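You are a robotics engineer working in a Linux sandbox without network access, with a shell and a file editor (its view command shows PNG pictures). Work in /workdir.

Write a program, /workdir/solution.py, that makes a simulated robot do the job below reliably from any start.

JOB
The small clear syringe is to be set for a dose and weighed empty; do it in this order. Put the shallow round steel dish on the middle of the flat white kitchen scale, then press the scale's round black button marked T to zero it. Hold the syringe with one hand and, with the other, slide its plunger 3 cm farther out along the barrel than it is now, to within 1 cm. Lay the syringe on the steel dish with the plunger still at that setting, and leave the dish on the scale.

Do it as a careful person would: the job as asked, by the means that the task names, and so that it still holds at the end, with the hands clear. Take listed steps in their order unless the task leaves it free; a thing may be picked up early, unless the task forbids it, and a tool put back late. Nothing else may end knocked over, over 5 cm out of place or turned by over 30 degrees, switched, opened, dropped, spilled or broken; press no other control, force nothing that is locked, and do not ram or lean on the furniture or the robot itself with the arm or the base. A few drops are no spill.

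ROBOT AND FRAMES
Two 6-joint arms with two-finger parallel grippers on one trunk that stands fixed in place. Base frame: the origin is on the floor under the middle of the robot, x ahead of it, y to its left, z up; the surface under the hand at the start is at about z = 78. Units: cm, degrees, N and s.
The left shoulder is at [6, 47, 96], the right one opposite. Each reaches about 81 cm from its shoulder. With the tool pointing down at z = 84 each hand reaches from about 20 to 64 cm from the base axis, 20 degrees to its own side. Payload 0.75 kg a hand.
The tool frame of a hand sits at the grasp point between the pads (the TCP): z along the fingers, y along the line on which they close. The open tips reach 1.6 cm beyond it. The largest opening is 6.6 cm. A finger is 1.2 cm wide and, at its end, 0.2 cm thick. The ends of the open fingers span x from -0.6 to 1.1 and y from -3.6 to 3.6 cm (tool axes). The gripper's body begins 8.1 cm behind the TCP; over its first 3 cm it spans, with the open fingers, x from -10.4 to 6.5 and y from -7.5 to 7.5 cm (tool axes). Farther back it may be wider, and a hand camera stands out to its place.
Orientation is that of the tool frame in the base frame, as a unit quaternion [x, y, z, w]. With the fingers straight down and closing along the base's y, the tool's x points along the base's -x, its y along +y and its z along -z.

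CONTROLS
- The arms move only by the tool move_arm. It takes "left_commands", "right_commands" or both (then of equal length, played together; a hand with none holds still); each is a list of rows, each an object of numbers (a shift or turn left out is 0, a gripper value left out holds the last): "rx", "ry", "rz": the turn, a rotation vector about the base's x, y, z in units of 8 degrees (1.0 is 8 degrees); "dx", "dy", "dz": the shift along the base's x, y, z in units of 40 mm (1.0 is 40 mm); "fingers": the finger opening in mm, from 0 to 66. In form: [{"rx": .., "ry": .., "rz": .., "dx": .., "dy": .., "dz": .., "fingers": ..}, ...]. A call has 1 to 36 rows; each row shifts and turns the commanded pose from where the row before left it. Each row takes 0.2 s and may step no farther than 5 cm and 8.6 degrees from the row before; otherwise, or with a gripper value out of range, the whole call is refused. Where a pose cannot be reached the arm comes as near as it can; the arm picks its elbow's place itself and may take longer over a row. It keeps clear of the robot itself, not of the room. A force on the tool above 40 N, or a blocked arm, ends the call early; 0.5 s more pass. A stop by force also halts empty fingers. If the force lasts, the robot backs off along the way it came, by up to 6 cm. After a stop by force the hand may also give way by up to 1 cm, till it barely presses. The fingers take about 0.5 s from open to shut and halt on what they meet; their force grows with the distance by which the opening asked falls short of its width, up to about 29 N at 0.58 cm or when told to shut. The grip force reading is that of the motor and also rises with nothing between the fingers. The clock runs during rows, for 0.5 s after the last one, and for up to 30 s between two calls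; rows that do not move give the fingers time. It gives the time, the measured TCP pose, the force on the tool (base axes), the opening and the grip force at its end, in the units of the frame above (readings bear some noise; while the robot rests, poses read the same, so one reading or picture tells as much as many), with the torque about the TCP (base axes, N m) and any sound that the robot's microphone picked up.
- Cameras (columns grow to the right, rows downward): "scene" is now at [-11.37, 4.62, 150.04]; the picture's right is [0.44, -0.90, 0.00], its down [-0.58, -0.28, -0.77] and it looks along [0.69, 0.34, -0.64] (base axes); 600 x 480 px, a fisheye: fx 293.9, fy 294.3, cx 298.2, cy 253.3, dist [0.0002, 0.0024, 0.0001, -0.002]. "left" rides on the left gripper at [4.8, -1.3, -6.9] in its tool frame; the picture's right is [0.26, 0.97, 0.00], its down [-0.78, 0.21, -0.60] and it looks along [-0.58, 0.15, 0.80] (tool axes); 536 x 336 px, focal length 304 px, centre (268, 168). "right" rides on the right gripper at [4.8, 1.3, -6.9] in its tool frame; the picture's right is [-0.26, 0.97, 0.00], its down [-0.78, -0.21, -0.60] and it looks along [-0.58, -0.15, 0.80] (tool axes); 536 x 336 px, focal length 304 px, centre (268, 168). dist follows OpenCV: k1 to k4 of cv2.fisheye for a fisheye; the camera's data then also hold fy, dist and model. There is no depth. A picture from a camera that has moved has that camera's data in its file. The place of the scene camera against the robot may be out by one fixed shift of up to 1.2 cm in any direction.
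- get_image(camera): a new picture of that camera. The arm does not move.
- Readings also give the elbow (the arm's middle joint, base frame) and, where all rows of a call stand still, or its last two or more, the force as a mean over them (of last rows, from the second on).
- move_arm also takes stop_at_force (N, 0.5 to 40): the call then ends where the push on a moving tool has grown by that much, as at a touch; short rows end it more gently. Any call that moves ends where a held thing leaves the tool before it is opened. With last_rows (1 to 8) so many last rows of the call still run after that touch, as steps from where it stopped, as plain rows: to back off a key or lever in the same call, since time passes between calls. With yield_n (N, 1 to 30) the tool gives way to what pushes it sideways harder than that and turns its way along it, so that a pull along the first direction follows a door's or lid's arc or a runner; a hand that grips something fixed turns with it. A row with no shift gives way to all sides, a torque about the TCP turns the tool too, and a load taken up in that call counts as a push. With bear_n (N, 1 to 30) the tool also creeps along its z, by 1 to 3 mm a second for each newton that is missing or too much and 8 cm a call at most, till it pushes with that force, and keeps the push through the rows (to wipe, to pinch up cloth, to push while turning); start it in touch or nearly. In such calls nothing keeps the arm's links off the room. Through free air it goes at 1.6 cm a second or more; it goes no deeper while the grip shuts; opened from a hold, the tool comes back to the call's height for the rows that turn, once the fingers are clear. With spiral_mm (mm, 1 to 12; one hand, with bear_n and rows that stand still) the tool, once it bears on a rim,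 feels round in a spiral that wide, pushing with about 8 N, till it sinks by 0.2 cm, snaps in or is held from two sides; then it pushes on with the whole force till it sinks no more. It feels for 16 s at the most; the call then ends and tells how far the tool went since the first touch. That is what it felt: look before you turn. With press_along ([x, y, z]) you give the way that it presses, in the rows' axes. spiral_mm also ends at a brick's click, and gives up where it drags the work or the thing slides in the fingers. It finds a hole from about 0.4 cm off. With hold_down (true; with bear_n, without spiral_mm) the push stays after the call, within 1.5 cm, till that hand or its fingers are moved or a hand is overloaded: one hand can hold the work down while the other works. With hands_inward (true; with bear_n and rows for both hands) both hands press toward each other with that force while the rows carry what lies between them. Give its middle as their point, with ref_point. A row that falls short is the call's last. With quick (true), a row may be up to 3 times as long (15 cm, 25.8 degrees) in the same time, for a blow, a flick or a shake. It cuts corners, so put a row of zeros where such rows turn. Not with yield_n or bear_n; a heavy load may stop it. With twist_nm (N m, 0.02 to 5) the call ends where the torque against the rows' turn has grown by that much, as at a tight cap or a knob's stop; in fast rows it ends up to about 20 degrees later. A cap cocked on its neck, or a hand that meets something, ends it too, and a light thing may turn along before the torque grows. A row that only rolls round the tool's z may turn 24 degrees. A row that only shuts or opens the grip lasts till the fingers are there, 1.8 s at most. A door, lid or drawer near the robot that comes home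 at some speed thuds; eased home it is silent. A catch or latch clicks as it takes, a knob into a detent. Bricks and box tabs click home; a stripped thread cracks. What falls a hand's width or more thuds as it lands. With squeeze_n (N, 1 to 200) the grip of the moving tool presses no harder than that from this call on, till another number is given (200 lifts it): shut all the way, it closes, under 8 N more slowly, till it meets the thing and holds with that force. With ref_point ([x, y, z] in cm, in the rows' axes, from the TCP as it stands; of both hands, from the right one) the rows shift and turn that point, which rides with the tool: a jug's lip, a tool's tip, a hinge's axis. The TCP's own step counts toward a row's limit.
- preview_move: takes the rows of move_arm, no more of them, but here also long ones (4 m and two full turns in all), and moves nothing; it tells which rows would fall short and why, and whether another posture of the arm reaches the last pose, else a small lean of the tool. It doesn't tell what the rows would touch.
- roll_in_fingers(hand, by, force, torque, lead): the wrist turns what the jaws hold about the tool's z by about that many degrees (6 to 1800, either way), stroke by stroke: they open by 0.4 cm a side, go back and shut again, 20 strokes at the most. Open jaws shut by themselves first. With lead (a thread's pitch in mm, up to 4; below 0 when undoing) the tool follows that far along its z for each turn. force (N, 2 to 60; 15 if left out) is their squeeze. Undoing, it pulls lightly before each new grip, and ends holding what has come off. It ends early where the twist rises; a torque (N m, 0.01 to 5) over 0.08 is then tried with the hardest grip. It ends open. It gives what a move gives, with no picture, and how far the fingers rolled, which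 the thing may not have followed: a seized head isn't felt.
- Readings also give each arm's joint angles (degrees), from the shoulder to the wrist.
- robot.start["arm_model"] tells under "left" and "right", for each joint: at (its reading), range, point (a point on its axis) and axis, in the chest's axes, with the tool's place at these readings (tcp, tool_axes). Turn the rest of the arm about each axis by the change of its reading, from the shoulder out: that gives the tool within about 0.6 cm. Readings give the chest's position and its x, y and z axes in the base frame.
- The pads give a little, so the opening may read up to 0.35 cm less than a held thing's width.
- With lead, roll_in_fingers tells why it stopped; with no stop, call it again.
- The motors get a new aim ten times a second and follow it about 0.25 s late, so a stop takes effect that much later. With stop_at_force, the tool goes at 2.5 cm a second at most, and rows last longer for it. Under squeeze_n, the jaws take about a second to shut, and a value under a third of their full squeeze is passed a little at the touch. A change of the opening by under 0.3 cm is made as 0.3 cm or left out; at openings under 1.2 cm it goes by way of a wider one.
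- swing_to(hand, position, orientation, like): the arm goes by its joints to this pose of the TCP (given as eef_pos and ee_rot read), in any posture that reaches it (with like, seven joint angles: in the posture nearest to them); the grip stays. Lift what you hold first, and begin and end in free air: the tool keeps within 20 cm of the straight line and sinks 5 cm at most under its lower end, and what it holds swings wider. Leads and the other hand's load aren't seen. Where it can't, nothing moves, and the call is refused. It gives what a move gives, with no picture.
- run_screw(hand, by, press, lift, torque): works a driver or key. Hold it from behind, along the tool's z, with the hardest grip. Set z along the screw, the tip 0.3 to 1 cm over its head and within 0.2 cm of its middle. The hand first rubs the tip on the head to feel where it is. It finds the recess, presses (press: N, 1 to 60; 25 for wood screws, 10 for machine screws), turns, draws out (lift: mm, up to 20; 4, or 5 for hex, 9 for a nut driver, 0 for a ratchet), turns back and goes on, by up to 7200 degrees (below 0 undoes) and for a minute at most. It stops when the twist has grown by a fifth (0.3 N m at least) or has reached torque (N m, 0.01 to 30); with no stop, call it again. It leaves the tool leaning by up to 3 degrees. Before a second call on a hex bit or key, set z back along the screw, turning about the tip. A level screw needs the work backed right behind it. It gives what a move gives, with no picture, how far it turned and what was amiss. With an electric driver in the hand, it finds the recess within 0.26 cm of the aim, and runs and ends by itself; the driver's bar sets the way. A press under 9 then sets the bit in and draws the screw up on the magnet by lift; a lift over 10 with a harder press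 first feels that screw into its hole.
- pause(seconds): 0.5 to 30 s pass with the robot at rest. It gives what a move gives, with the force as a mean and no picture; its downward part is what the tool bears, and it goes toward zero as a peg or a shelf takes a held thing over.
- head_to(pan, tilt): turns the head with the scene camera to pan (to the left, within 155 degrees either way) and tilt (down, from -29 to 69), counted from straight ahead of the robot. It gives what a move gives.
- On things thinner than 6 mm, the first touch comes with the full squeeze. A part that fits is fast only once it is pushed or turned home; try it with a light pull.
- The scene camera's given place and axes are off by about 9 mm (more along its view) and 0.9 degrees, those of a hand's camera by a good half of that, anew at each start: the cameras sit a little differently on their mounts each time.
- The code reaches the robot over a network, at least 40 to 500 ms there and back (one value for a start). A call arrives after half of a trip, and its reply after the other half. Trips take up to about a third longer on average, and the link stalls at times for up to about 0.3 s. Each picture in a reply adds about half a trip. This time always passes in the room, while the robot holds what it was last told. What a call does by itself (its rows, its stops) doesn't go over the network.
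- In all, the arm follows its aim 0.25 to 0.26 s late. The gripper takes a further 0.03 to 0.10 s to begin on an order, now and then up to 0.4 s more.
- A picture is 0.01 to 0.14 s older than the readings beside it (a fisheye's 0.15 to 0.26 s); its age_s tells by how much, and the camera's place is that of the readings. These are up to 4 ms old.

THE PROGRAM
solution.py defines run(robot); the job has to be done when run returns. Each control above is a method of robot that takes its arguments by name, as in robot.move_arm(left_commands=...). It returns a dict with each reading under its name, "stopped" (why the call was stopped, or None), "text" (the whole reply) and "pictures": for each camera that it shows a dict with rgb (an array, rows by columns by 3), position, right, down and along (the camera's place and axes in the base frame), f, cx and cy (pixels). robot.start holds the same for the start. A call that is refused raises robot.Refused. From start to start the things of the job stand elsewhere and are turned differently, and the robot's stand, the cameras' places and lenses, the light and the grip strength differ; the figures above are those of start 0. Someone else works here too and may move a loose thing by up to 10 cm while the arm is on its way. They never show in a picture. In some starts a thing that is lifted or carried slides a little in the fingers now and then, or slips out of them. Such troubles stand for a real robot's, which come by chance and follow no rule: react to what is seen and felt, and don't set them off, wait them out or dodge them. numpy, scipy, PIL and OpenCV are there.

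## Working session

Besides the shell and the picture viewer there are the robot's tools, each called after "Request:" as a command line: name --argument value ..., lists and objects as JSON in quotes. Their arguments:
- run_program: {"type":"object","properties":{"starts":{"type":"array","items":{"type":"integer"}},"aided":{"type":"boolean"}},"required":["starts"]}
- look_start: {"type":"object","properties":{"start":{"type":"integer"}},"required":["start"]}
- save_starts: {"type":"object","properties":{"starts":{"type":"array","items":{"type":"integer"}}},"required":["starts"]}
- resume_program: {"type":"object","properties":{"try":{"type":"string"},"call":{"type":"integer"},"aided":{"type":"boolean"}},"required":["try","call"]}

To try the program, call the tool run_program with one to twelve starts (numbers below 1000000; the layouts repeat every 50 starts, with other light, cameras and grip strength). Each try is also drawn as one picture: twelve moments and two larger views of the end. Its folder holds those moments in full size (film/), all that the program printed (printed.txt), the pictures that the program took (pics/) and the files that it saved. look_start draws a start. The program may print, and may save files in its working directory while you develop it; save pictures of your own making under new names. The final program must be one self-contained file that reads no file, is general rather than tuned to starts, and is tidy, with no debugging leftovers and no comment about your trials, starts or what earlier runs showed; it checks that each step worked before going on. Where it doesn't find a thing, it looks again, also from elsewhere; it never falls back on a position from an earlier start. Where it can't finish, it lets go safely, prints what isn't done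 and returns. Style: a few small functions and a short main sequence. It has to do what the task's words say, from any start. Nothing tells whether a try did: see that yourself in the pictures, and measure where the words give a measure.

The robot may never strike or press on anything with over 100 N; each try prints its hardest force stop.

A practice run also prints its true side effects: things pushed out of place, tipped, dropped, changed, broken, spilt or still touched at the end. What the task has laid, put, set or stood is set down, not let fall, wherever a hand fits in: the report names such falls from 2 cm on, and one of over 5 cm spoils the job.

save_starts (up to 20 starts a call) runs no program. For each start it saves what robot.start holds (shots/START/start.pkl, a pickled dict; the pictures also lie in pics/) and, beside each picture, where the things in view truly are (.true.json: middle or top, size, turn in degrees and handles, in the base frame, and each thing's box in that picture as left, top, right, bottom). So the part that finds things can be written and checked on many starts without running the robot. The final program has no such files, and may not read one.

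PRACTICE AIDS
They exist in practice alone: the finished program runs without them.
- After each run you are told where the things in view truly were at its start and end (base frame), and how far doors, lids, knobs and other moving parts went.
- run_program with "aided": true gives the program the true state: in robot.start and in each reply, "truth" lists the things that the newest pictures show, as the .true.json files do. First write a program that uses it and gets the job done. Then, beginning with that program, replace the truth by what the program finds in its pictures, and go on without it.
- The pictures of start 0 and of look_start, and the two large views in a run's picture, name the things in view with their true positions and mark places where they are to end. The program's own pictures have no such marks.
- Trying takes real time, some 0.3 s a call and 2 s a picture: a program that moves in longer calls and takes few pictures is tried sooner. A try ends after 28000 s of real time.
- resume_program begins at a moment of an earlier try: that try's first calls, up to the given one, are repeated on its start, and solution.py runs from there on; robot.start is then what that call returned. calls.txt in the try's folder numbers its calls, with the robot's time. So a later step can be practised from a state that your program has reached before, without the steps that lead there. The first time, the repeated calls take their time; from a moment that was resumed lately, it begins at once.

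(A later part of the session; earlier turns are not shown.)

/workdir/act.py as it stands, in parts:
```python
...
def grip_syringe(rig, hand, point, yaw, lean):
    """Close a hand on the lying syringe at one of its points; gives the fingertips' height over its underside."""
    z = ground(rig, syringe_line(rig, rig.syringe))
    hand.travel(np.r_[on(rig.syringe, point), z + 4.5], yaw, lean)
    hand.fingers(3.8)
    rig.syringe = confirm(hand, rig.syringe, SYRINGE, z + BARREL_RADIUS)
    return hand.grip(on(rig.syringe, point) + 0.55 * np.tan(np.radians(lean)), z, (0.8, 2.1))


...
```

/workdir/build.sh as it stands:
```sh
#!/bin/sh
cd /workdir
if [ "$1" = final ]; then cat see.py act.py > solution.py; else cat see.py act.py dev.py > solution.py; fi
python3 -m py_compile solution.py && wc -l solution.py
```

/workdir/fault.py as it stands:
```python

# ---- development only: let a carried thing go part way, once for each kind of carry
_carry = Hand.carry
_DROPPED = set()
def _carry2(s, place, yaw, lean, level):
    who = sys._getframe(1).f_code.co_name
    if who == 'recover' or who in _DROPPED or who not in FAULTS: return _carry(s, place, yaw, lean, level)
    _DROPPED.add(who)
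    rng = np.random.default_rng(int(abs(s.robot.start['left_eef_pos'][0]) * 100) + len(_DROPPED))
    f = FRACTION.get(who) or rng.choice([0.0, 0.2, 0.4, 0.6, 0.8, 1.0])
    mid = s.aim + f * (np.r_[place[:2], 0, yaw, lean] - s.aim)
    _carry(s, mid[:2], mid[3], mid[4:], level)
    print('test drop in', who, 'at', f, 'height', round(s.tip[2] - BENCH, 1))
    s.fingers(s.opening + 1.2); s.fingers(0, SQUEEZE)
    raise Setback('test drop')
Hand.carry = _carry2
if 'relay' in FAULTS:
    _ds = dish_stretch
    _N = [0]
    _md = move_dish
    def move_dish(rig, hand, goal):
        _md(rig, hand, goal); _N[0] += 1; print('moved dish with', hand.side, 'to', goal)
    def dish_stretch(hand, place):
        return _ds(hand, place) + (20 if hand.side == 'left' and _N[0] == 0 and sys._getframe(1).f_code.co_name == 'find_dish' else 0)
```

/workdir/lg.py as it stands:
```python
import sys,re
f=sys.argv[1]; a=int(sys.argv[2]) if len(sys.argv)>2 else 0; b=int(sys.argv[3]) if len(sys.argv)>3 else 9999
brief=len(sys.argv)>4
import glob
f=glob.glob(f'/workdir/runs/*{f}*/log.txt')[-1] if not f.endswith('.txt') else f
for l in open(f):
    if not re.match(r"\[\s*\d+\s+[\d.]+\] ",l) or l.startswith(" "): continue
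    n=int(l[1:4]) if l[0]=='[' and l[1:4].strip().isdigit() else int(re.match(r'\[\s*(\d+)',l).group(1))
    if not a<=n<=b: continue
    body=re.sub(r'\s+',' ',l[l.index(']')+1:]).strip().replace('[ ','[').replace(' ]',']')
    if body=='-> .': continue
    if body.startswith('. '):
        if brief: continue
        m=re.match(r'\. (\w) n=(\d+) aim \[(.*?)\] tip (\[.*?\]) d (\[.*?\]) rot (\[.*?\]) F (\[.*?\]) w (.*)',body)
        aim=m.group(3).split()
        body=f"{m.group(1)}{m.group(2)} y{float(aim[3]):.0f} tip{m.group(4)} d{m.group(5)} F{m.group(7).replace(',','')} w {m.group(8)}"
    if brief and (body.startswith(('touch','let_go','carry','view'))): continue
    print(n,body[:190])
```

Request:
run_program --starts '[32,33,34,35]' --aided true

```text
start 32: the program ran to its end; ended at 551 s after 418 calls; force stops 0; side effects: none; picture: runs/014_start32/film.png
truly, at the start (base frame, cm): screw dish middle [40.5, -1.1, 79.2], turned 10.0 degrees; kitchen scale pan top [50.0, 15.2, 79.8], turned 180.0 degrees; kitchen scale tare button middle [44.5, 25.6, 79.9], slid to -0.0 (shut 0.0, open 0.2); syringe middle [55.1, -4.4, 78.8], turned -125.0 degrees; syringe plunger middle [53.1, -7.2, 78.9], slid to 1.0 (shut 0.0, open 5.4); kitchen scale middle [50.0, 17.0, 78.9], turned 180.0 degrees; espresso cup middle [68.0, 10.0, 80.8], turned -160.0 degrees; torch switch middle [71.3, -6.5, 81.6], slid to -0.0 (shut 0.0, open 0.6); striped mug middle [63.6, -35.9, 82.5], turned -149.0 degrees; pocket torch middle [72.2, -6.2, 79.7], turned 20.0 degrees; blue screwdriver middle [73.7, -20.6, 78.7], turned -172.0 degrees
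truly, at the end (base frame, cm): screw dish middle [49.6, 15.9, 81.0], turned 31.0 degrees; kitchen scale pan top [50.0, 15.2, 79.8], turned 180.0 degrees; kitchen scale tare button middle [44.5, 25.6, 79.9], slid to -0.0 (shut 0.0, open 0.2); syringe middle [49.5, 17.2, 82.9], turned -91.0 degrees; syringe plunger middle [49.4, 10.9, 82.6], slid to 3.92 (shut 0.0, open 5.4); cup size dial middle [61.8, -47.5, 105.6], turned to 0.0 degrees (shut 0.0, open 120.0); kitchen scale middle [50.0, 17.0, 78.9], turned 180.0 degrees; drip grid middle [51.0, -54.9, 81.3], turned 180.0 degrees; striped mug middle [63.6, -35.9, 82.5], turned -149.0 degrees; drip tray middle [60.2, -56.3, 80.5], slid to 11.5 (shut 0.0, open 23.0); casing screw middle [65.7, 33.7, 78.2], turned -20.0 degrees; aroma dial middle [61.7, -63.5, 105.3], turned to 0.0 degrees (shut 0.0, open 120.0); pliers middle [65.2, 44.2, 78.8], turned 158.0 degrees
truly, parts that move: kitchen scale tare button slides from 0 (shut) to 2 (open) mm: -0 at the start, -0 to 2 on the way, -0 at the end; syringe plunger slides from 0 (shut) to 54 (open) mm: 10 at the start, 10 to 39.2 on the way, 39.2 at the end; torch switch slides from 0 (shut) to 6 (open) mm: -0 at the start, -0 to -0 on the way, -0 at the end; cup size dial turns from 0 (shut) to 120 (open) degrees: 0 at the start, 0 to 0 on the way, 0 at the end; drip tray slides from 0 (shut) to 230 (open) mm: 115 at the start, 115 to 115 on the way, 115 at the end; aroma dial turns from 0 (shut) to 120 (open) degrees: 0 at the start, 0 to 0 on the way, 0 at the end
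test drop in lay_syringe at 0.6 height 7.3
Setback: test drop
Done.
calls 418 pics 63 time 550.8

start 33: the program ran to its end; ended at 787 s after 503 calls; force stops 0; side effects: none; picture: runs/014_start33/film.png
truly, at the start (base frame, cm): screw dish middle [30.6, -7.9, 79.2], turned -97.0 degrees; kitchen scale pan top [45.0, 15.2, 79.8], turned 180.0 degrees; kitchen scale tare button middle [39.5, 25.6, 79.9], slid to -0.0 (shut 0.0, open 0.2); syringe middle [51.5, -14.9, 78.8], turned 175.0 degrees; syringe plunger middle [48.1, -14.6, 78.9], slid to 1.0 (shut 0.0, open 5.4); kitchen scale middle [45.0, 17.0, 78.9], turned 180.0 degrees; striped mug middle [58.6, -35.9, 82.5], turned -149.0 degrees; torch switch middle [66.3, -6.5, 81.6], slid to -0.0 (shut 0.0, open 0.6)
truly, at the end (base frame, cm): screw dish middle [44.1, 15.6, 81.0], turned -68.0 degrees; kitchen scale pan top [45.0, 15.2, 79.8], turned 180.0 degrees; kitchen scale tare button middle [39.5, 25.6, 79.9], slid to -0.0 (shut 0.0, open 0.2); syringe middle [42.8, 17.7, 82.9], turned -90.0 degrees; syringe plunger middle [42.8, 11.2, 82.6], slid to 4.06 (shut 0.0, open 5.4); cup size dial middle [56.8, -47.5, 105.6], turned to 0.0 degrees (shut 0.0, open 120.0); drip grid middle [46.0, -54.9, 81.3], turned 180.0 degrees; kitchen scale middle [45.0, 17.0, 78.9], turned 180.0 degrees; coffee spout middle [54.2, -55.6, 92.6], slid to 0.0 (shut 0.0, open 1.2); striped mug middle [58.6, -35.9, 82.5], turned -149.0 degrees; drip tray middle [55.2, -56.3, 80.5], slid to 11.5 (shut 0.0, open 23.0); pliers middle [60.2, 44.2, 78.8], turned 158.0 degrees; casing screw middle [63.6, 31.9, 78.2], turned -125.0 degrees; grounds box middle [59.0, -57.4, 83.3], turned 180.0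 degrees; casing screw middle [67.1, 34.2, 78.2], turned -80.0 degrees; flat brush middle [65.8, -27.7, 78.4], turned -170.0 degrees
truly, parts that move: kitchen scale tare button slides from 0 (shut) to 2 (open) mm: -0 at the start, -0 to 2 on the way, -0 at the end; syringe plunger slides from 0 (shut) to 54 (open) mm: 10 at the start, 9.1 to 40.6 on the way, 40.6 at the end; torch switch slides from 0 (shut) to 6 (open) mm: -0 at the start, -0 to -0 on the way, -0 at the end; drip tray slides from 0 (shut) to 230 (open) mm: 115 at the start, 115 to 115 on the way, 115 at the end; aroma dial turns from 0 (shut) to 120 (open) degrees: 0 at the start, 0 to 0 on the way, 0 at the end; cup size dial turns from 0 (shut) to 120 (open) degrees: 0 at the start, 0 to 0 on the way, 0 at the end; coffee spout slides from 0 (shut) to 12 (open) mm: 0 at the start, 0 to 0 on the way, 0 at the end
test drop in lay_syringe at 0.6 height 7.7
Setback: test drop
Setback: the right hand didn't close on the thing
Setback: the left hand didn't close on the thing
Done.
calls 503 pics 79 time 786.6

start 34: the program ran to its end; ended at 729 s after 500 calls; force stops 0; side effects: none; picture: runs/014_start34/film.png
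truly, at the start (base frame, cm): screw dish middle [29.8, -11.9, 79.2], turned -19.0 degrees; kitchen scale pan top [45.0, 10.2, 79.8], turned 180.0 degrees; kitchen scale tare button middle [39.5, 20.6, 79.9], slid to -0.0 (shut 0.0, open 0.2); syringe middle [43.0, -18.0, 78.8], turned -108.0 degrees; syringe plunger middle [41.9, -21.3, 78.9], slid to 1.0 (shut 0.0, open 5.4); kitchen scale middle [45.0, 12.0, 78.9], turned 180.0 degrees; striped mug middle [58.6, -40.9, 82.5], turned -149.0 degrees; coffee spout middle [54.2, -60.6, 92.6], slid to 0.0 (shut 0.0, open 1.2); espresso cup middle [63.0, 5.0, 80.8], turned -160.0 degrees; drip grid middle [46.0, -59.9, 81.3], turned -180.0 degrees; blue screwdriver middle [68.8, -25.6, 78.7], turned -172.0 degrees; flat brush middle [65.9, -32.6, 78.4], turned -170.0 degrees; casing screw middle [60.7, 28.7, 78.2], turned -20.0 degrees; drip tray middle [55.3, -61.2, 80.5], slid to 11.5 (shut 0.0, open 23.0); espresso cup middle [71.0, 10.0, 80.8], turned -90.0 degrees; casing screw middle [63.6, 26.9, 78.2], turned -125.0 degrees
truly, at the end (base frame, cm): screw dish middle [44.7, 11.2, 81.0], turned 5.0 degrees; kitchen scale pan top [45.0, 10.2, 79.8], turned 180.0 degrees; kitchen scale tare button middle [39.5, 20.6, 79.9], slid to -0.0 (shut 0.0, open 0.2); syringe middle [44.6, 13.0, 82.9], turned -88.0 degrees; syringe plunger middle [44.8, 6.5, 82.6], slid to 4.13 (shut 0.0, open 5.4); cup size dial middle [56.8, -52.4, 105.6], turned to 0.0 degrees (shut 0.0, open 120.0); kitchen scale middle [45.0, 12.0, 78.9], turned 180.0 degrees; drip grid middle [46.0, -59.9, 81.3], turned -180.0 degrees; striped mug middle [58.6, -40.9, 82.5], turned -149.0 degrees; pliers middle [60.2, 39.2, 78.8], turned 158.0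 degrees; casing screw middle [63.6, 26.9, 78.2], turned -125.0 degrees; drip tray middle [55.3, -61.2, 80.5], slid to 11.5 (shut 0.0, open 23.0); flat screwdriver middle [63.0, 49.5, 79.5], turned -163.0 degrees; flat brush middle [65.9, -32.6, 78.4], turned -170.0 degrees; blue screwdriver middle [68.8, -25.6, 78.7], turned -172.0 degrees; casing screw middle [67.1, 29.3, 78.2], turned -80.0 degrees
truly, parts that move: kitchen scale tare button slides from 0 (shut) to 2 (open) mm: -0 at the start, -0 to 2 on the way, -0 at the end; syringe plunger slides from 0 (shut) to 54 (open) mm: 10 at the start, 10 to 41.3 on the way, 41.3 at the end; coffee spout slides from 0 (shut) to 12 (open) mm: 0 at the start, 0 to 0 on the way, 0 at the end; drip tray slides from 0 (shut) to 230 (open) mm: 115 at the start, 115 to 115 on the way, 115 at the end; torch switch slides from 0 (shut) to 6 (open) mm: -0 at the start, -0 to -0 on the way, -0 at the end; cup size dial turns from 0 (shut) to 120 (open) degrees: 0 at the start, 0 to 0 on the way, 0 at the end; aroma dial turns from 0 (shut) to 120 (open) degrees: 0 at the start, 0 to 0 on the way, 0 at the end
test drop in lay_syringe at 0.6 height 7.1
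Setback: test drop
Setback: the left hand didn't close on the thing
Setback: the right hand didn't close on the thing
Done.
calls 500 pics 80 time 729.2

start 35: the program ran to its end; ended at 522 s after 401 calls; force stops 0; side effects: none; picture: runs/014_start35/film.png
truly, at the start (base frame, cm): screw dish middle [29.4, -6.4, 79.2], turned -82.0 degrees; kitchen scale pan top [45.0, 10.2, 79.8], turned 180.0 degrees; kitchen scale tare button middle [39.5, 20.6, 79.9], slid to -0.0 (shut 0.0, open 0.2); syringe middle [39.0, -20.3, 78.8], turned 96.0 degrees; syringe plunger middle [38.6, -16.9, 78.9], slid to 1.0 (shut 0.0, open 5.4); kitchen scale middle [45.0, 12.0, 78.9], turned 180.0 degrees; torch switch middle [66.3, -11.5, 81.6], slid to -0.0 (shut 0.0, open 0.6); striped mug middle [58.6, -40.9, 82.5], turned -149.0 degrees; blue screwdriver middle [68.7, -25.6, 78.7], turned -172.0 degrees; pocket torch middle [67.2, -11.1, 79.7], turned 20.0 degrees; cup size dial middle [56.8, -52.5, 105.6], turned to 0.0 degrees (shut 0.0, open 120.0); flat brush middle [65.8, -32.7, 78.4], turned -170.0 degrees; espresso cup middle [63.0, 5.0, 80.8], turned -160.0 degrees; grey screwdriver middle [79.9, -23.0, 79.1], turned -178.0 degrees
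truly, at the end (base frame, cm): screw dish middle [44.5, 10.9, 81.0], turned -56.0 degrees; kitchen scale pan top [45.0, 10.2, 79.8], turned 180.0 degrees; kitchen scale tare button middle [39.5, 20.7, 79.9], slid to -0.0 (shut 0.0, open 0.2); syringe middle [44.2, 12.5, 82.9], turned -87.0 degrees; syringe plunger middle [44.5, 6.0, 82.6], slid to 4.13 (shut 0.0, open 5.4); cup size dial middle [56.8, -52.5, 105.6], turned to 0.0 degrees (shut 0.0, open 120.0); kitchen scale middle [45.0, 12.0, 78.9], turned 180.0 degrees; drip grid middle [46.0, -59.9, 81.3], turned 180.0 degrees; striped mug middle [58.6, -40.9, 82.5], turned -149.0 degrees; pliers middle [60.2, 39.2, 78.8], turned 158.0 degrees; drip tray middle [55.2, -61.3, 80.5], slid to 11.5 (shut 0.0, open 23.0); casing screw middle [63.6, 26.9, 78.2], turned -125.0 degrees; aroma dial middle [56.7, -68.5, 105.3], turned to 0.0 degrees (shut 0.0, open 120.0); flat brush middle [65.8, -32.7, 78.4], turned -170.0 degrees; blue screwdriver middle [68.7, -25.6, 78.7], turned -172.0 degrees; flat screwdriver middle [63.0, 49.5, 79.5], turned -163.0 degrees
truly, parts that move: kitchen scale tare button slides from 0 (shut) to 2 (open) mm: -0 at the start, -0 to 2 on the way, -0 at the end; syringe plunger slides from 0 (shut) to 54 (open) mm: 10 at the start, 9.7 to 41.3 on the way, 41.3 at the end; torch switch slides from 0 (shut) to 6 (open) mm: -0 at the start, -0 to -0 on the way, -0 at the end; cup size dial turns from 0 (shut) to 120 (open) degrees: 0 at the start, 0 to 0 on the way, 0 at the end; drip tray slides from 0 (shut) to 230 (open) mm: 115 at the start, 115 to 115 on the way, 115 at the end; aroma dial turns from 0 (shut) to 120 (open) degrees: 0 at the start, 0 to 0 on the way, 0 at the end
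test drop in lay_syringe at 0.6 height 7.4
Setback: test drop
Done.
calls 401 pics 58 time 521.7
```

```bash
cd /workdir && for r in 014_start33 014_start34; do echo == $r; python3 lg.py $r 255 9999 b | grep -v "tare button" | grep -E "SETB|^[0-9]+ (move_|slide|lay|grip|tare|stage|lies|confirm|locate syr)|truth syringe \[" | cut -c1-150 | head -64; done
```

```text
== 014_start33
274 SETBACK the right hand didn't close on the thing
274 SETBACK the right hand didn't close on the thing
274 SETBACK the right hand didn't close on the thing
274 SETBACK the right hand didn't close on the thing
274 SETBACK the right hand didn't close on the thing
277 lies_on_dish .
289 locate syringe_signs z=83.00 r=4 [([40.44, 12.11, -101.57], 0.58, 1.0, 0.0), ([46.12, 18.21, -129.5], 0.47, 1.0, 0.0)] 0.1s
289 stage_syringe .
291 locate syringe_signs z=78.85 r=8 [([40.78, 5.56, -101.82], 0.84, 1.0, 0.0), ([38.85, -3.41, 77.77], 0.66, 1.0, 0.0)] 0.5s
291 locate syringe_signs z=78.85 r=1 [([40.78, 5.56, -101.77], 0.84, 1.0, 0.0)] 0.0s
291 truth syringe [39.8, 7.0, 80.8] -96.0
295 move_syringe . left [31. 3. -90.] [0. -0.]
295 grip_syringe . left (5, 0) -101.77 [0. -0.]
298 confirm left [40.78 5.56 -101.77] syringe_signs 80.65
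299 locate syringe_signs z=80.65 r=2 [([40.02, 6.8, -96.67], 0.85, 0.48, 0.0), ([39.77, 4.68, -96.66], 0.45, 0.61, 0.0)] 0.1s
299 truth syringe [39.8, 7.0, 80.8] -96.0
299 grip left [39.44 1.84] 79.80 (0.80, 2.10)
319 SETBACK the left hand didn't close on the thing
319 SETBACK the left hand didn't close on the thing
319 SETBACK the left hand didn't close on the thing
319 SETBACK the left hand didn't close on the thing
319 SETBACK the left hand didn't close on the thing
321 lies_on_dish .
332 locate syringe_signs z=83.00 r=4 [([41.04, 11.55, -93.27], 0.6, 1.0, 0.0), ([45.46, 18.7, -115.3], 0.44, 1.0, 0.0)] 0.2s
332 stage_syringe .
334 locate syringe_signs z=78.85 r=8 [([42.62, 4.68, -97.86], 0.72, 1.0, 0.0), ([41.46, -4.27, 83.52], 0.56, 1.0, 0.0)] 0.5s
336 locate syringe_signs z=78.85 r=8 [([42.39, 5.07, -95.77], 0.78, 1.0, 0.0), ([42.03, 2.46, 79.34], 0.53, 1.0, 0.0)] 0.6s
336 locate syringe_signs z=78.85 r=1 [([42.4, 5.05, -95.89], 0.78, 1.0, 0.0)] 0.1s
336 truth syringe [41.3, 6.4, 80.8] -91.0
340 move_syringe . left [31. 11. -95.89] [1.92 -2.3]
340 grip_syringe . left (5, 0) -95.89 [1.92 -2.3]
343 confirm left [42.4 5.05 -95.89] syringe_signs 80.65
344 locate syringe_signs z=80.65 r=2 [([41.56, 6.12, -91.63], 0.75, 0.53, 0.0), ([41.63, 1.37, -98.26], 0.22, 1.0, 0.0)] 0.1s
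344 truth syringe [41.3, 6.4, 80.8] -91.0
344 grip left [41.44 1.1] 79.80 (0.80, 2.10)
388 locate syringe_signs z=78.85 r=8 [([30.79, 10.67, -88.48], 0.77, 1.0, 0.0), ([31.06, 2.04, 91.95], 0.74, 1.0, 0.0)] 0.4s
388 locate syringe_signs z=78.85 r=1 [([30.81, 10.66, -88.63], 0.77, 1.0, 0.0)] 0.0s
388 truth syringe [30.2, 12.4, 79.3] -90.0
391 locate syringe_signs z=78.85 r=4 [([30.13, 10.73, -92.18], 0.89, 1.0, 0.0), ([30.21, 7.28, -95.24], 0.42, 1.0, 0.0)] 0.1s
393 locate syringe_signs z=78.85 r=4 [([30.12, 10.74, -92.02], 0.89, 1.0, 0.0), ([30.53, 13.92, -94.9], 0.36, 1.0, 0.0)] 0.1s
393 truth syringe [30.2, 12.4, 79.3] -90.0
393 slide_plunger . 0.40
394 grip_syringe . left (-0.30, 0) 87.98 [-0.78 -21.99]
397 confirm left [30.12 10.74 -92.02] syringe_signs 78.85
398 locate syringe_signs z=78.85 r=2 [([30.44, 11.3, -94.46], 0.85, 0.6, 0.0), ([28.93, 7.7, -101.98], 0.14, 0.41, 0.0)] 0.1s
398 truth syringe [30.2, 12.4, 79.3] -90.0
398 grip left [30.45 11.38] 78.00 (0.80, 2.10)
411 grip_syringe . right (8.65, 0) -92.02 [1.06 29.98]
414 confirm right [30.44 11.3 -94.46] syringe_signs 78.85
415 locate syringe_signs z=78.85 r=2 [([29.53, 11.0, -91.04], 1.0, 0.44, 0.0)] 0.1s
415 truth syringe [29.9, 12.3, 79.4] -91.0
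415 grip right [29.38 2.67] 78.00 (0.80, 2.10)
440 locate syringe_signs z=78.85 r=4 [([29.94, 10.05, -91.27], 0.88, 1.0, 0.0), ([29.65, 6.62, -87.99], 0.45, 1.0, 0.0)] 0.1s
442 locate syringe_signs z=78.85 r=4 [([29.94, 10.1, -90.81], 0.87, 1.0, 0.0), ([30.34, 13.43, -94.49], 0.36, 1.0, 0.0)] 0.1s
444 locate syringe_signs z=78.85 r=4 [([29.9, 10.0, -90.63], 0.89, 1.0, 0.0), ([29.65, 6.44, -87.95], 0.45, 1.0, 0.0)] 0.1s
446 locate syringe_signs z=78.85 r=4 [([29.97, 10.25, -91.03], 0.88, 1.0, 0.0), ([29.68, 6.88, -88.2], 0.44, 1.0, 0.0)] 0.1s
446 truth syringe [30.1, 12.0, 79.3] -90.0
446 lay_syringe .
451 grip_syringe . left (-0.30, 0) 88.97 [-0.4 -22.]
454 confirm left [29.97 10.25 -91.03] syringe_signs 78.85
455 locate syringe_signs z=78.85 r=2 [([30.33, 10.67, -93.1], 0.86, 0.6, 0.0)] 0.1s
455 truth syringe [30.1, 12.0, 79.3] -90.0
455 grip left [30.34 10.75] 78.00 (0.80, 2.10)
471 confirm left [44.89 15.6 0.] dish_signs 82.15
== 014_start34
255 move_syringe . left [32. 1. -85.96] [1.82 -2.38]
255 grip_syringe . left (5, 0) -85.96 [1.82 -2.38]
258 confirm left [40.63 3.13 -85.96] syringe_signs 80.65
259 locate syringe_signs z=80.65 r=2 [([39.91, 3.17, -87.09], 0.91, 0.61, 0.0)] 0.1s
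259 truth syringe [39.4, 5.2, 80.6] -87.0
259 grip left [40.18 -1.85] 79.80 (0.80, 2.10)
282 SETBACK the left hand didn't close on the thing
282 SETBACK the left hand didn't close on the thing
282 SETBACK the left hand didn't close on the thing
282 SETBACK the left hand didn't close on the thing
282 SETBACK the left hand didn't close on the thing
285 lies_on_dish .
296 locate syringe_signs z=83.00 r=4 NONE [([40.79, 7.6, -98.79], 0.52, 1.0, 0.0), ([46.42, 14.12, -129.38], 0.44, 1.0, 0.0)] 0.1s
298 locate syringe_signs z=83.00 r=4 NONE [([43.76, 15.22, -125.02], 0.51, 1.0, 0.0), ([48.73, 11.43, -112.79], 0.43, 1.0, 0.0)] 0.1s
300 locate syringe_signs z=83.00 r=4 NONE [([41.81, 7.14, -38.07], 0.45, 1.0, 0.0), ([45.95, 14.16, -119.57], 0.43, 1.0, 0.0)] 0.1s
300 stage_syringe .
303 locate syringe_signs z=78.85 r=8 [([40.67, 4.2, -88.42], 0.8, 1.0, 0.0), ([40.6, 0.23, -82.16], 0.59, 1.0, 0.0)] 0.5s
303 locate syringe_signs z=78.85 r=1 [([40.68, 4.19, -88.51], 0.8, 1.0, 0.0)] 0.0s
303 truth syringe [39.3, 5.2, 80.6] -86.0
307 move_syringe . right [34. -11. -88.51] [6.87 9.84]
307 grip_syringe . right (7.70, 0) 91.49 [6.87 9.84]
310 confirm right [40.68 4.19 -88.51] syringe_signs 80.65
311 locate syringe_signs z=80.65 r=2 [([39.49, 3.69, -86.73], 0.85, 0.55, 0.0), ([42.16, 5.6, -105.59], 0.52, 0.85, 0.0)] 0.1s
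311 truth syringe [39.3, 5.2, 80.6] -86.0
311 grip right [39.99 -3.9] 79.80 (0.80, 2.10)
329 SETBACK the right hand didn't close on the thing
329 SETBACK the right hand didn't close on the thing
329 SETBACK the right hand didn't close on the thing
329 SETBACK the right hand didn't close on the thing
329 SETBACK the right hand didn't close on the thing
332 lies_on_dish .
344 locate syringe_signs z=83.00 r=4 NONE [([40.47, 8.05, -97.6], 0.54, 1.0, 0.0), ([46.73, 7.91, -154.91], 0.43, 1.0, 0.0)] 0.1s
346 locate syringe_signs z=83.00 r=4 NONE [([45.26, 15.03, -136.77], 0.5, 1.0, 0.0), ([48.6, 11.96, -99.22], 0.42, 1.0, 0.0)] 0.1s
348 locate syringe_signs z=83.00 r=4 NONE [([40.97, 7.13, -133.99], 0.56, 0.68, 0.0), ([45.44, 14.32, -112.98], 0.44, 1.0, 0.0)] 0.1s
348 stage_syringe .
351 locate syringe_signs z=78.85 r=8 [([40.78, 4.09, -90.3], 0.79, 1.0, 0.0), ([40.83, -4.82, 89.78], 0.61, 1.0, 0.0)] 0.5s
351 locate syringe_signs z=78.85 r=1 [([40.82, 4.09, -90.59], 0.79, 1.0, 0.0)] 0.0s
351 truth syringe [39.5, 5.1, 80.6] -88.0
355 move_syringe . right [33. -10. -90.59] [6.89 9.82]
355 grip_syringe . right (7.70, 0) 89.41 [6.89 9.82]
358 confirm right [40.82 4.09 -90.59] syringe_signs 80.65
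359 locate syringe_signs z=80.65 r=2 [([39.53, 3.4, -87.94], 0.9, 0.56, 0.0), ([42.04, 5.63, -106.0], 0.52, 0.9, 0.0)] 0.1s
359 truth syringe [39.5, 5.1, 80.6] -88.0
359 grip right [39.88 -4.2] 79.80 (0.80, 2.10)
400 locate syringe_signs z=78.85 r=8 [([32.44, -10.04, -92.44], 0.88, 1.0, 0.0), ([32.24, -18.85, 90.6], 0.61, 1.0, 0.0)] 0.4s
400 locate syringe_signs z=78.85 r=1 [([32.44, -10.05, -92.43], 0.88, 1.0, 0.0)] 0.0s
400 truth syringe [32.2, -8.2, 78.8] -91.0
404 move_syringe . right [32. -5. -90.] [0. 0.]
404 grip_syringe . right (1.50, 0) 87.57 [0. 0.]
407 confirm right [32.44 -10.05 -92.43] syringe_signs 78.85
408 locate syringe_signs z=78.85 r=2 [([32.23, -10.05, -91.75], 0.96, 0.56, 0.0)] 0.1s
408 truth syringe [32.2, -8.2, 78.8] -91.0
408 grip right [32.18 -11.55] 78.00 (0.80, 2.10)
441 locate syringe_signs z=78.85 r=8 [([32.12, -5.08, -91.09], 0.91, 1.0, 0.0), ([31.99, -14.16, 89.97], 0.65, 1.0, 0.0)] 0.4s
441 locate syringe_signs z=78.85 r=1 [([32.12, -5.08, -91.05], 0.91, 1.0, 0.0)] 0.0s
441 truth syringe [31.8, -3.3, 78.8] -90.0
443 locate syringe_signs z=78.85 r=4 [([31.23, -4.99, -88.36], 0.96, 1.0, 0.0), ([31.28, -2.63, -88.96], 0.49, 1.0, 0.0)] 0.1s
445 locate syringe_signs z=78.85 r=4 [([31.43, -5.05, -90.37], 0.95, 1.0, 0.0), ([31.32, -2.64, -89.25], 0.49, 1.0, 0.0)] 0.1s
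445 truth syringe [31.8, -3.3, 78.8] -90.0
445 lay_syringe .
450 grip_syringe . left (-0.30, 0) 89.63 [-0.14 -22.]
453 confirm left [31.43 -5.05 -90.37] syringe_signs 78.85
454 locate syringe_signs z=78.85 r=2 [([31.78, -4.84, -90.59], 0.93, 0.6, 0.0), ([29.31, -4.98, -65.76], 0.09, 0.53, 0.0)] 0.1s
454 truth syringe [31.8, -3.3, 78.8] -90.0
```

```bash
cd /workdir && python3 lg.py 014_start34 259 283 | grep -v truth | cut -c1-130; python3 lg.py 014_start33 240 275 | grep -v "tare b" | cut -c1-130 | grep -v "truth screw"
```

```text
259 locate syringe_signs z=80.65 r=2 [([39.91, 3.17, -87.09], 0.91, 0.61, 0.0)] 0.1s
259 -> [39.91 3.17 -87.09]
259 grip left [40.18 -1.85] 79.80 (0.80, 2.10)
259 touch left [40.18 -1.85 79.83]
260 l2 y-86 tip[39.6 -1.15 83.54] d[-0.11 0.2 0.44] F[-19.5 28.7 -1.5] w 3.78 0.0
261 l2 y-86 tip[39.62 -1.23 82.42] d[-0.27 0.25 0.52] F[-14.2 21.8 1.7] w 3.78 0.1
262 l2 y-86 tip[39.73 -1.4 81.38] d[-0.32 0.13 0.68] F[-9.4 13.6 2.6] w 3.78 0.0
263 l1 y-86 tip[39.78 -1.44 80.93] d[-0.38 0.05 0.48] F[-13.0 19.2 2.3] w 3.78 0.2
264 l1 y-86 tip[39.79 -1.45 80.93] d[-0.43 -0.04 0.48] F[-12.1 18.3 2.0] w 3.78 0.0
265 l1 y-86 tip[39.9 -1.37 80.91] d[-0.37 -0.05 0.46] F[-11.5 16.4 0.6] w 3.78 0.1
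266 l1 y-86 tip[40.04 -1.55 81.06] d[-0.22 -0.16 0.61] F[-20.9 27.3 -0.2] w 3.78 0.0
267 l1 y-86 tip[40.05 -1.56 81.07] d[-0.17 -0.12 0.62] F[-19.2 26.7 -0.9] w 3.78 0.0
268 l2 y-86 tip[40.08 -1.61 80.99] d[-0.14 -0.13 0.79] F[5.0 -8.7 4.7] w 3.78 0.2
269 l2 y-86 tip[40.07 -1.57 80.81] d[-0.13 -0.08 0.86] F[-3.5 5.0 4.0] w 3.78 0.2
270 l2 y-86 tip[40.07 -1.6 80.56] d[-0.12 -0.08 0.86] F[5.7 -7.4 5.5] w 3.78 0.1
271 l2 y-86 tip[40.05 -1.58 80.46] d[-0.13 -0.05 1.01] F[3.9 -7.3 4.3] w 3.78 0.0
272 l2 y-86 tip[40.06 -1.59 80.23] d[-0.12 -0.03 1.03] F[1.8 -1.4 4.2] w 3.78 0.1
273 l2 y-86 tip[40.1 -1.6 80.06] d[-0.07 -0.02 1.11] F[4.0 -7.0 6.3] w 3.78 0.0
274 l2 y-86 tip[40.1 -1.6 79.8] d[-0.04 -0. 1.1] F[4.4 -5.0 5.2] w 3.78 0.0
275 l2 y-86 tip[40.1 -1.63 79.6] d[-0.02 -0.02 1.15] F[4.5 -6.7 5.3] w 3.78 0.0
276 l2 y-86 tip[40. -1.52 78.99] d[-0.15 0.19 0.79] F[-7.9 12.7 3.9] w 3.78 0.1
277 l2 y-86 tip[40.08 -1.63 78.99] d[-0.03 0.04 1.04] F[3.9 -3.3 5.8] w 3.78 0.1
278 l2 y-86 tip[40. -1.61 78.38] d[-0.15 0.15 0.68] F[-18.1 28.8 1.5] w 3.78 0.1
279 l2 y-86 tip[40.01 -1.62 78.28] d[-0.15 0.16 0.83] F[-18.3 26.2 3.8] w 3.78 0.3
280 l2 y-86 tip[40.02 -1.61 78.28] d[-0.1 0.1 1.08] F[7.8 -11.4 10.3] w 3.82 0.7
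281 l3 y-86 tip[39.97 -1.52 78.29] d[-0.15 0.19 0.11] F[-12.9 18.6 0.0] w 3.78 0.0
281 -> 78.28
282 l3 y-86 tip[40.05 -1.67 78.85] d[-0.07 0.03 0.67] F[-18.2 27.0 0.2] w 0.51 20.0
282 SETBACK the left hand didn't close on the thing
282 SETBACK the left hand didn't close on the thing
282 SETBACK the left hand didn't close on the thing
282 SETBACK the left hand didn't close on the thing
282 SETBACK the left hand didn't close on the thing
282 recover .
282 let_go left
283 l3 y-86 tip[40.04 -1.67 78.82] d[-0.08 0.04 0.64] F[-0.6 0.4 4.0] w 2.72 0.0
240 l9 y25 tip[37.8 7.64 100.33] d[0.05 0.4 0.58] F[-14.9 20.3 -9.1] w 6.58 0.1
241 locate syringe_signs z=83.00 r=4 [([40.65, 11.03, -114.56], 0.58, 0.64, 0.0), ([45.43, 18.24, -121.38], 0.4, 1.0, 0.0)] 0.1s
241 -> False
241 set_dose .
241 stage_syringe .
241 find_syringe .
242 l10 y0 tip[29.18 34.69 99.59] d[0.18 -0.31 0.59] F[11.6 -6.7 2.5] w 6.58 0.0
242 view right [33.1 -9.84 78.85] gap=12
243 r8 y54 tip[28.3 -14.19 89.95] d[-0.29 -0.74 0.58] F[-6.7 -11.5 -0.2] w 6.58 0.0
244 locate syringe_signs z=78.85 r=8 [([39.87, -2.77, 78.78], 0.69, 1.0, 0.0), ([39.09, -5.72, 77.46], 0.43, 1.0, 0.0)] 0.4s
244 view right [40.59 0.85 78.85] gap=12
245 r5 y54 tip[35.71 -3.14 89.74] d[-0.38 -0.36 0.37] F[-11.7 -17.8 -2.3] w 6.58 0.1
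246 locate syringe_signs z=78.85 r=8 [([40.89, 6.53, -97.22], 0.78, 1.0, 0.0), ([39.75, -2.6, 83.38], 0.68, 1.0, 0.0)] 0.5s
246 locate syringe_signs z=78.85 r=1 [([40.9, 6.54, -97.3], 0.78, 1.0, 0.0)] 0.0s
246 -> right
246 truth syringe [39.7, 7.3, 80.9] -91.0
246 truth syringe plunger [39.6, 1.2, 79.7] None
246 bare_spot . . cost .
247 r12 y0 tip[29.04 -34.89 99.36] d[0.04 0.11 0.36] F[10.2 6.5 1.1] w 6.58 0.2
250 locate scale_signs z=79.80 r=5 [([45.14, 17.77, 89.22], 0.92, 1.0, 0.0), ([49.49, 17.76, 88.06], 0.52, 1.0, 0.0)] 0.1s
250 -> [40. -7.]
250 move_syringe . right [40. -7. -97.3] [9.99 14.98]
250 grip_syringe . right (5, 0) 82.70 [9.99 14.98]
251 r16 y83 tip[40.05 0.98 88.11] d[-0.22 -0.6 0.11] F[-13.2 -17.5 -0.5] w 6.58 0.0
252 r2 y83 tip[40.21 1.26 84.91] d[-0.05 -0.32 0.61] F[2.1 2.0 5.0] w 6.58 0.1
253 r3 y83 tip[40.22 1.24 84.73] d[-0.05 -0.34 0.43] F[2.6 4.0 5.0] w 3.77 0.1
253 confirm right [40.9 6.54 -97.3] syringe_signs 80.65
254 locate syringe_signs z=80.65 r=2 [([39.74, 5.68, -93.54], 0.88, 0.38, 0.0), ([42.76, 9.59, -113.2], 0.55, 0.9, 0.0)] 0.1s
254 -> [39.74 5.68 -93.54]
254 truth syringe [39.7, 7.3, 80.9] -91.0
254 truth syringe plunger [39.6, 1.2, 79.7] None
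254 grip right [39.52 0.84] 79.80 (0.80, 2.10)
254 touch right [39.52 0.84 80.21]
255 r2 y83 tip[39.46 0.65 82.83] d[-0.12 -0.53 -0.27] F[3.7 4.9 0.4] w 3.77 0.1
256 r2 y83 tip[39.51 0.75 82.36] d[-0.14 -0.62 0.46] F[-4.3 -7.8 4.4] w 3.77 0.0
257 r1 y83 tip[39.56 0.85 81.48] d[-0.1 -0.61 0.43] F[-6.2 -9.3 3.6] w 3.77 0.2
258 r2 y83 tip[39.61 0.98 81.29] d[-0.03 -0.47 0.49] F[-1.3 -2.4 5.4] w 3.77 0.1
259 r2 y83 tip[39.58 0.99 81.17] d[-0.03 -0.4 0.62] F[1.9 2.0 5.2] w 3.77 0.0
260 r2 y83 tip[39.56 0.98 80.87] d[-0.02 -0.35 0.57] F[2.7 2.6 5.8] w 3.77 0.1
261 r2 y83 tip[39.53 0.97 80.73] d[-0.04 -0.31 0.68] F[2.2 1.9 5.7] w 3.77 0.0
262 r2 y83 tip[39.49 0.91 80.4] d[-0.07 -0.31 0.6] F[2.3 2.6 5.8] w 3.77 0.1
263 r2 y83 tip[39.45 0.88 80.11] d[-0.13 -0.31 0.56] F[-0.4 -2.0 4.7] w 3.77 0.1
264 r2 y83 tip[39.46 0.93 79.91] d[-0.14 -0.24 0.61] F[1.3 1.1 4.6] w 3.77 0.0
265 r2 y83 tip[39.47 0.92 79.74] d[-0.16 -0.22 0.69] F[0.7 2.9 6.0] w 3.77 0.1
266 r2 y83 tip[39.46 0.9 79.55] d[-0.17 -0.24 0.75] F[2.2 1.8 5.3] w 3.77 0.1
267 r2 y83 tip[39.45 0.87 79.3] d[-0.2 -0.25 0.75] F[1.0 2.5 5.2] w 3.77 0.1
268 r2 y83 tip[39.42 0.86 79.03] d[-0.26 -0.24 0.73] F[2.2 2.4 6.0] w 3.77 0.0
269 r2 y83 tip[39.44 0.82 78.66] d[-0.24 -0.28 0.61] F[0.0 1.6 5.6] w 3.77 0.1
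270 r2 y83 tip[39.46 0.86 78.47] d[-0.25 -0.25 0.67] F[1.4 2.9 4.1] w 3.77 0.1
271 r2 y83 tip[39.44 0.82 78.38] d[-0.3 -0.28 0.83] F[-0.9 -0.2 7.9] w 3.77 0.1
272 r2 y83 tip[39.45 0.83 78.38] d[-0.29 -0.27 1.08] F[-1.9 -0.9 11.0] w 3.8 0.2
273 r3 y83 tip[39.43 0.82 78.37] d[-0.31 -0.28 0.09] F[3.1 5.8 0.9] w 3.77 0.1
273 -> 78.38
274 r3 y83 tip[39.36 0.55 78.23] d[-0.38 -0.55 -0.05] F[1.5 2.3 1.3] w 0.58 20.0
274 SETBACK the right hand didn't close on the thing
274 SETBACK the right hand didn't close on the thing
274 SETBACK the right hand didn't close on the thing
274 SETBACK the right hand didn't close on the thing
274 SETBACK the right hand didn't close on the thing
274 recover .
274 let_go right
275 r3 y83 tip[39.57 0.58 78.33] d[-0.17 -0.52 0.05] F[-1.0 -0.1 0.7] w 2.78 0.2
```

```bash
cd /workdir && sed -i 's/z, (0.8, 2.1))/z, (0.35, 2.1))/' act.py && grep -n "0.35, 2.1" act.py && ./build.sh; (echo "FAULTS=('relay','lay_syringe'); FRACTION={'lay_syringe':0.75}"; cat fault.py) >> solution.py
```

```text
400:    return hand.grip(on(rig.syringe, point) + 0.55 * np.tan(np.radians(lean)), z, (0.35, 2.1))
984 solution.py
```

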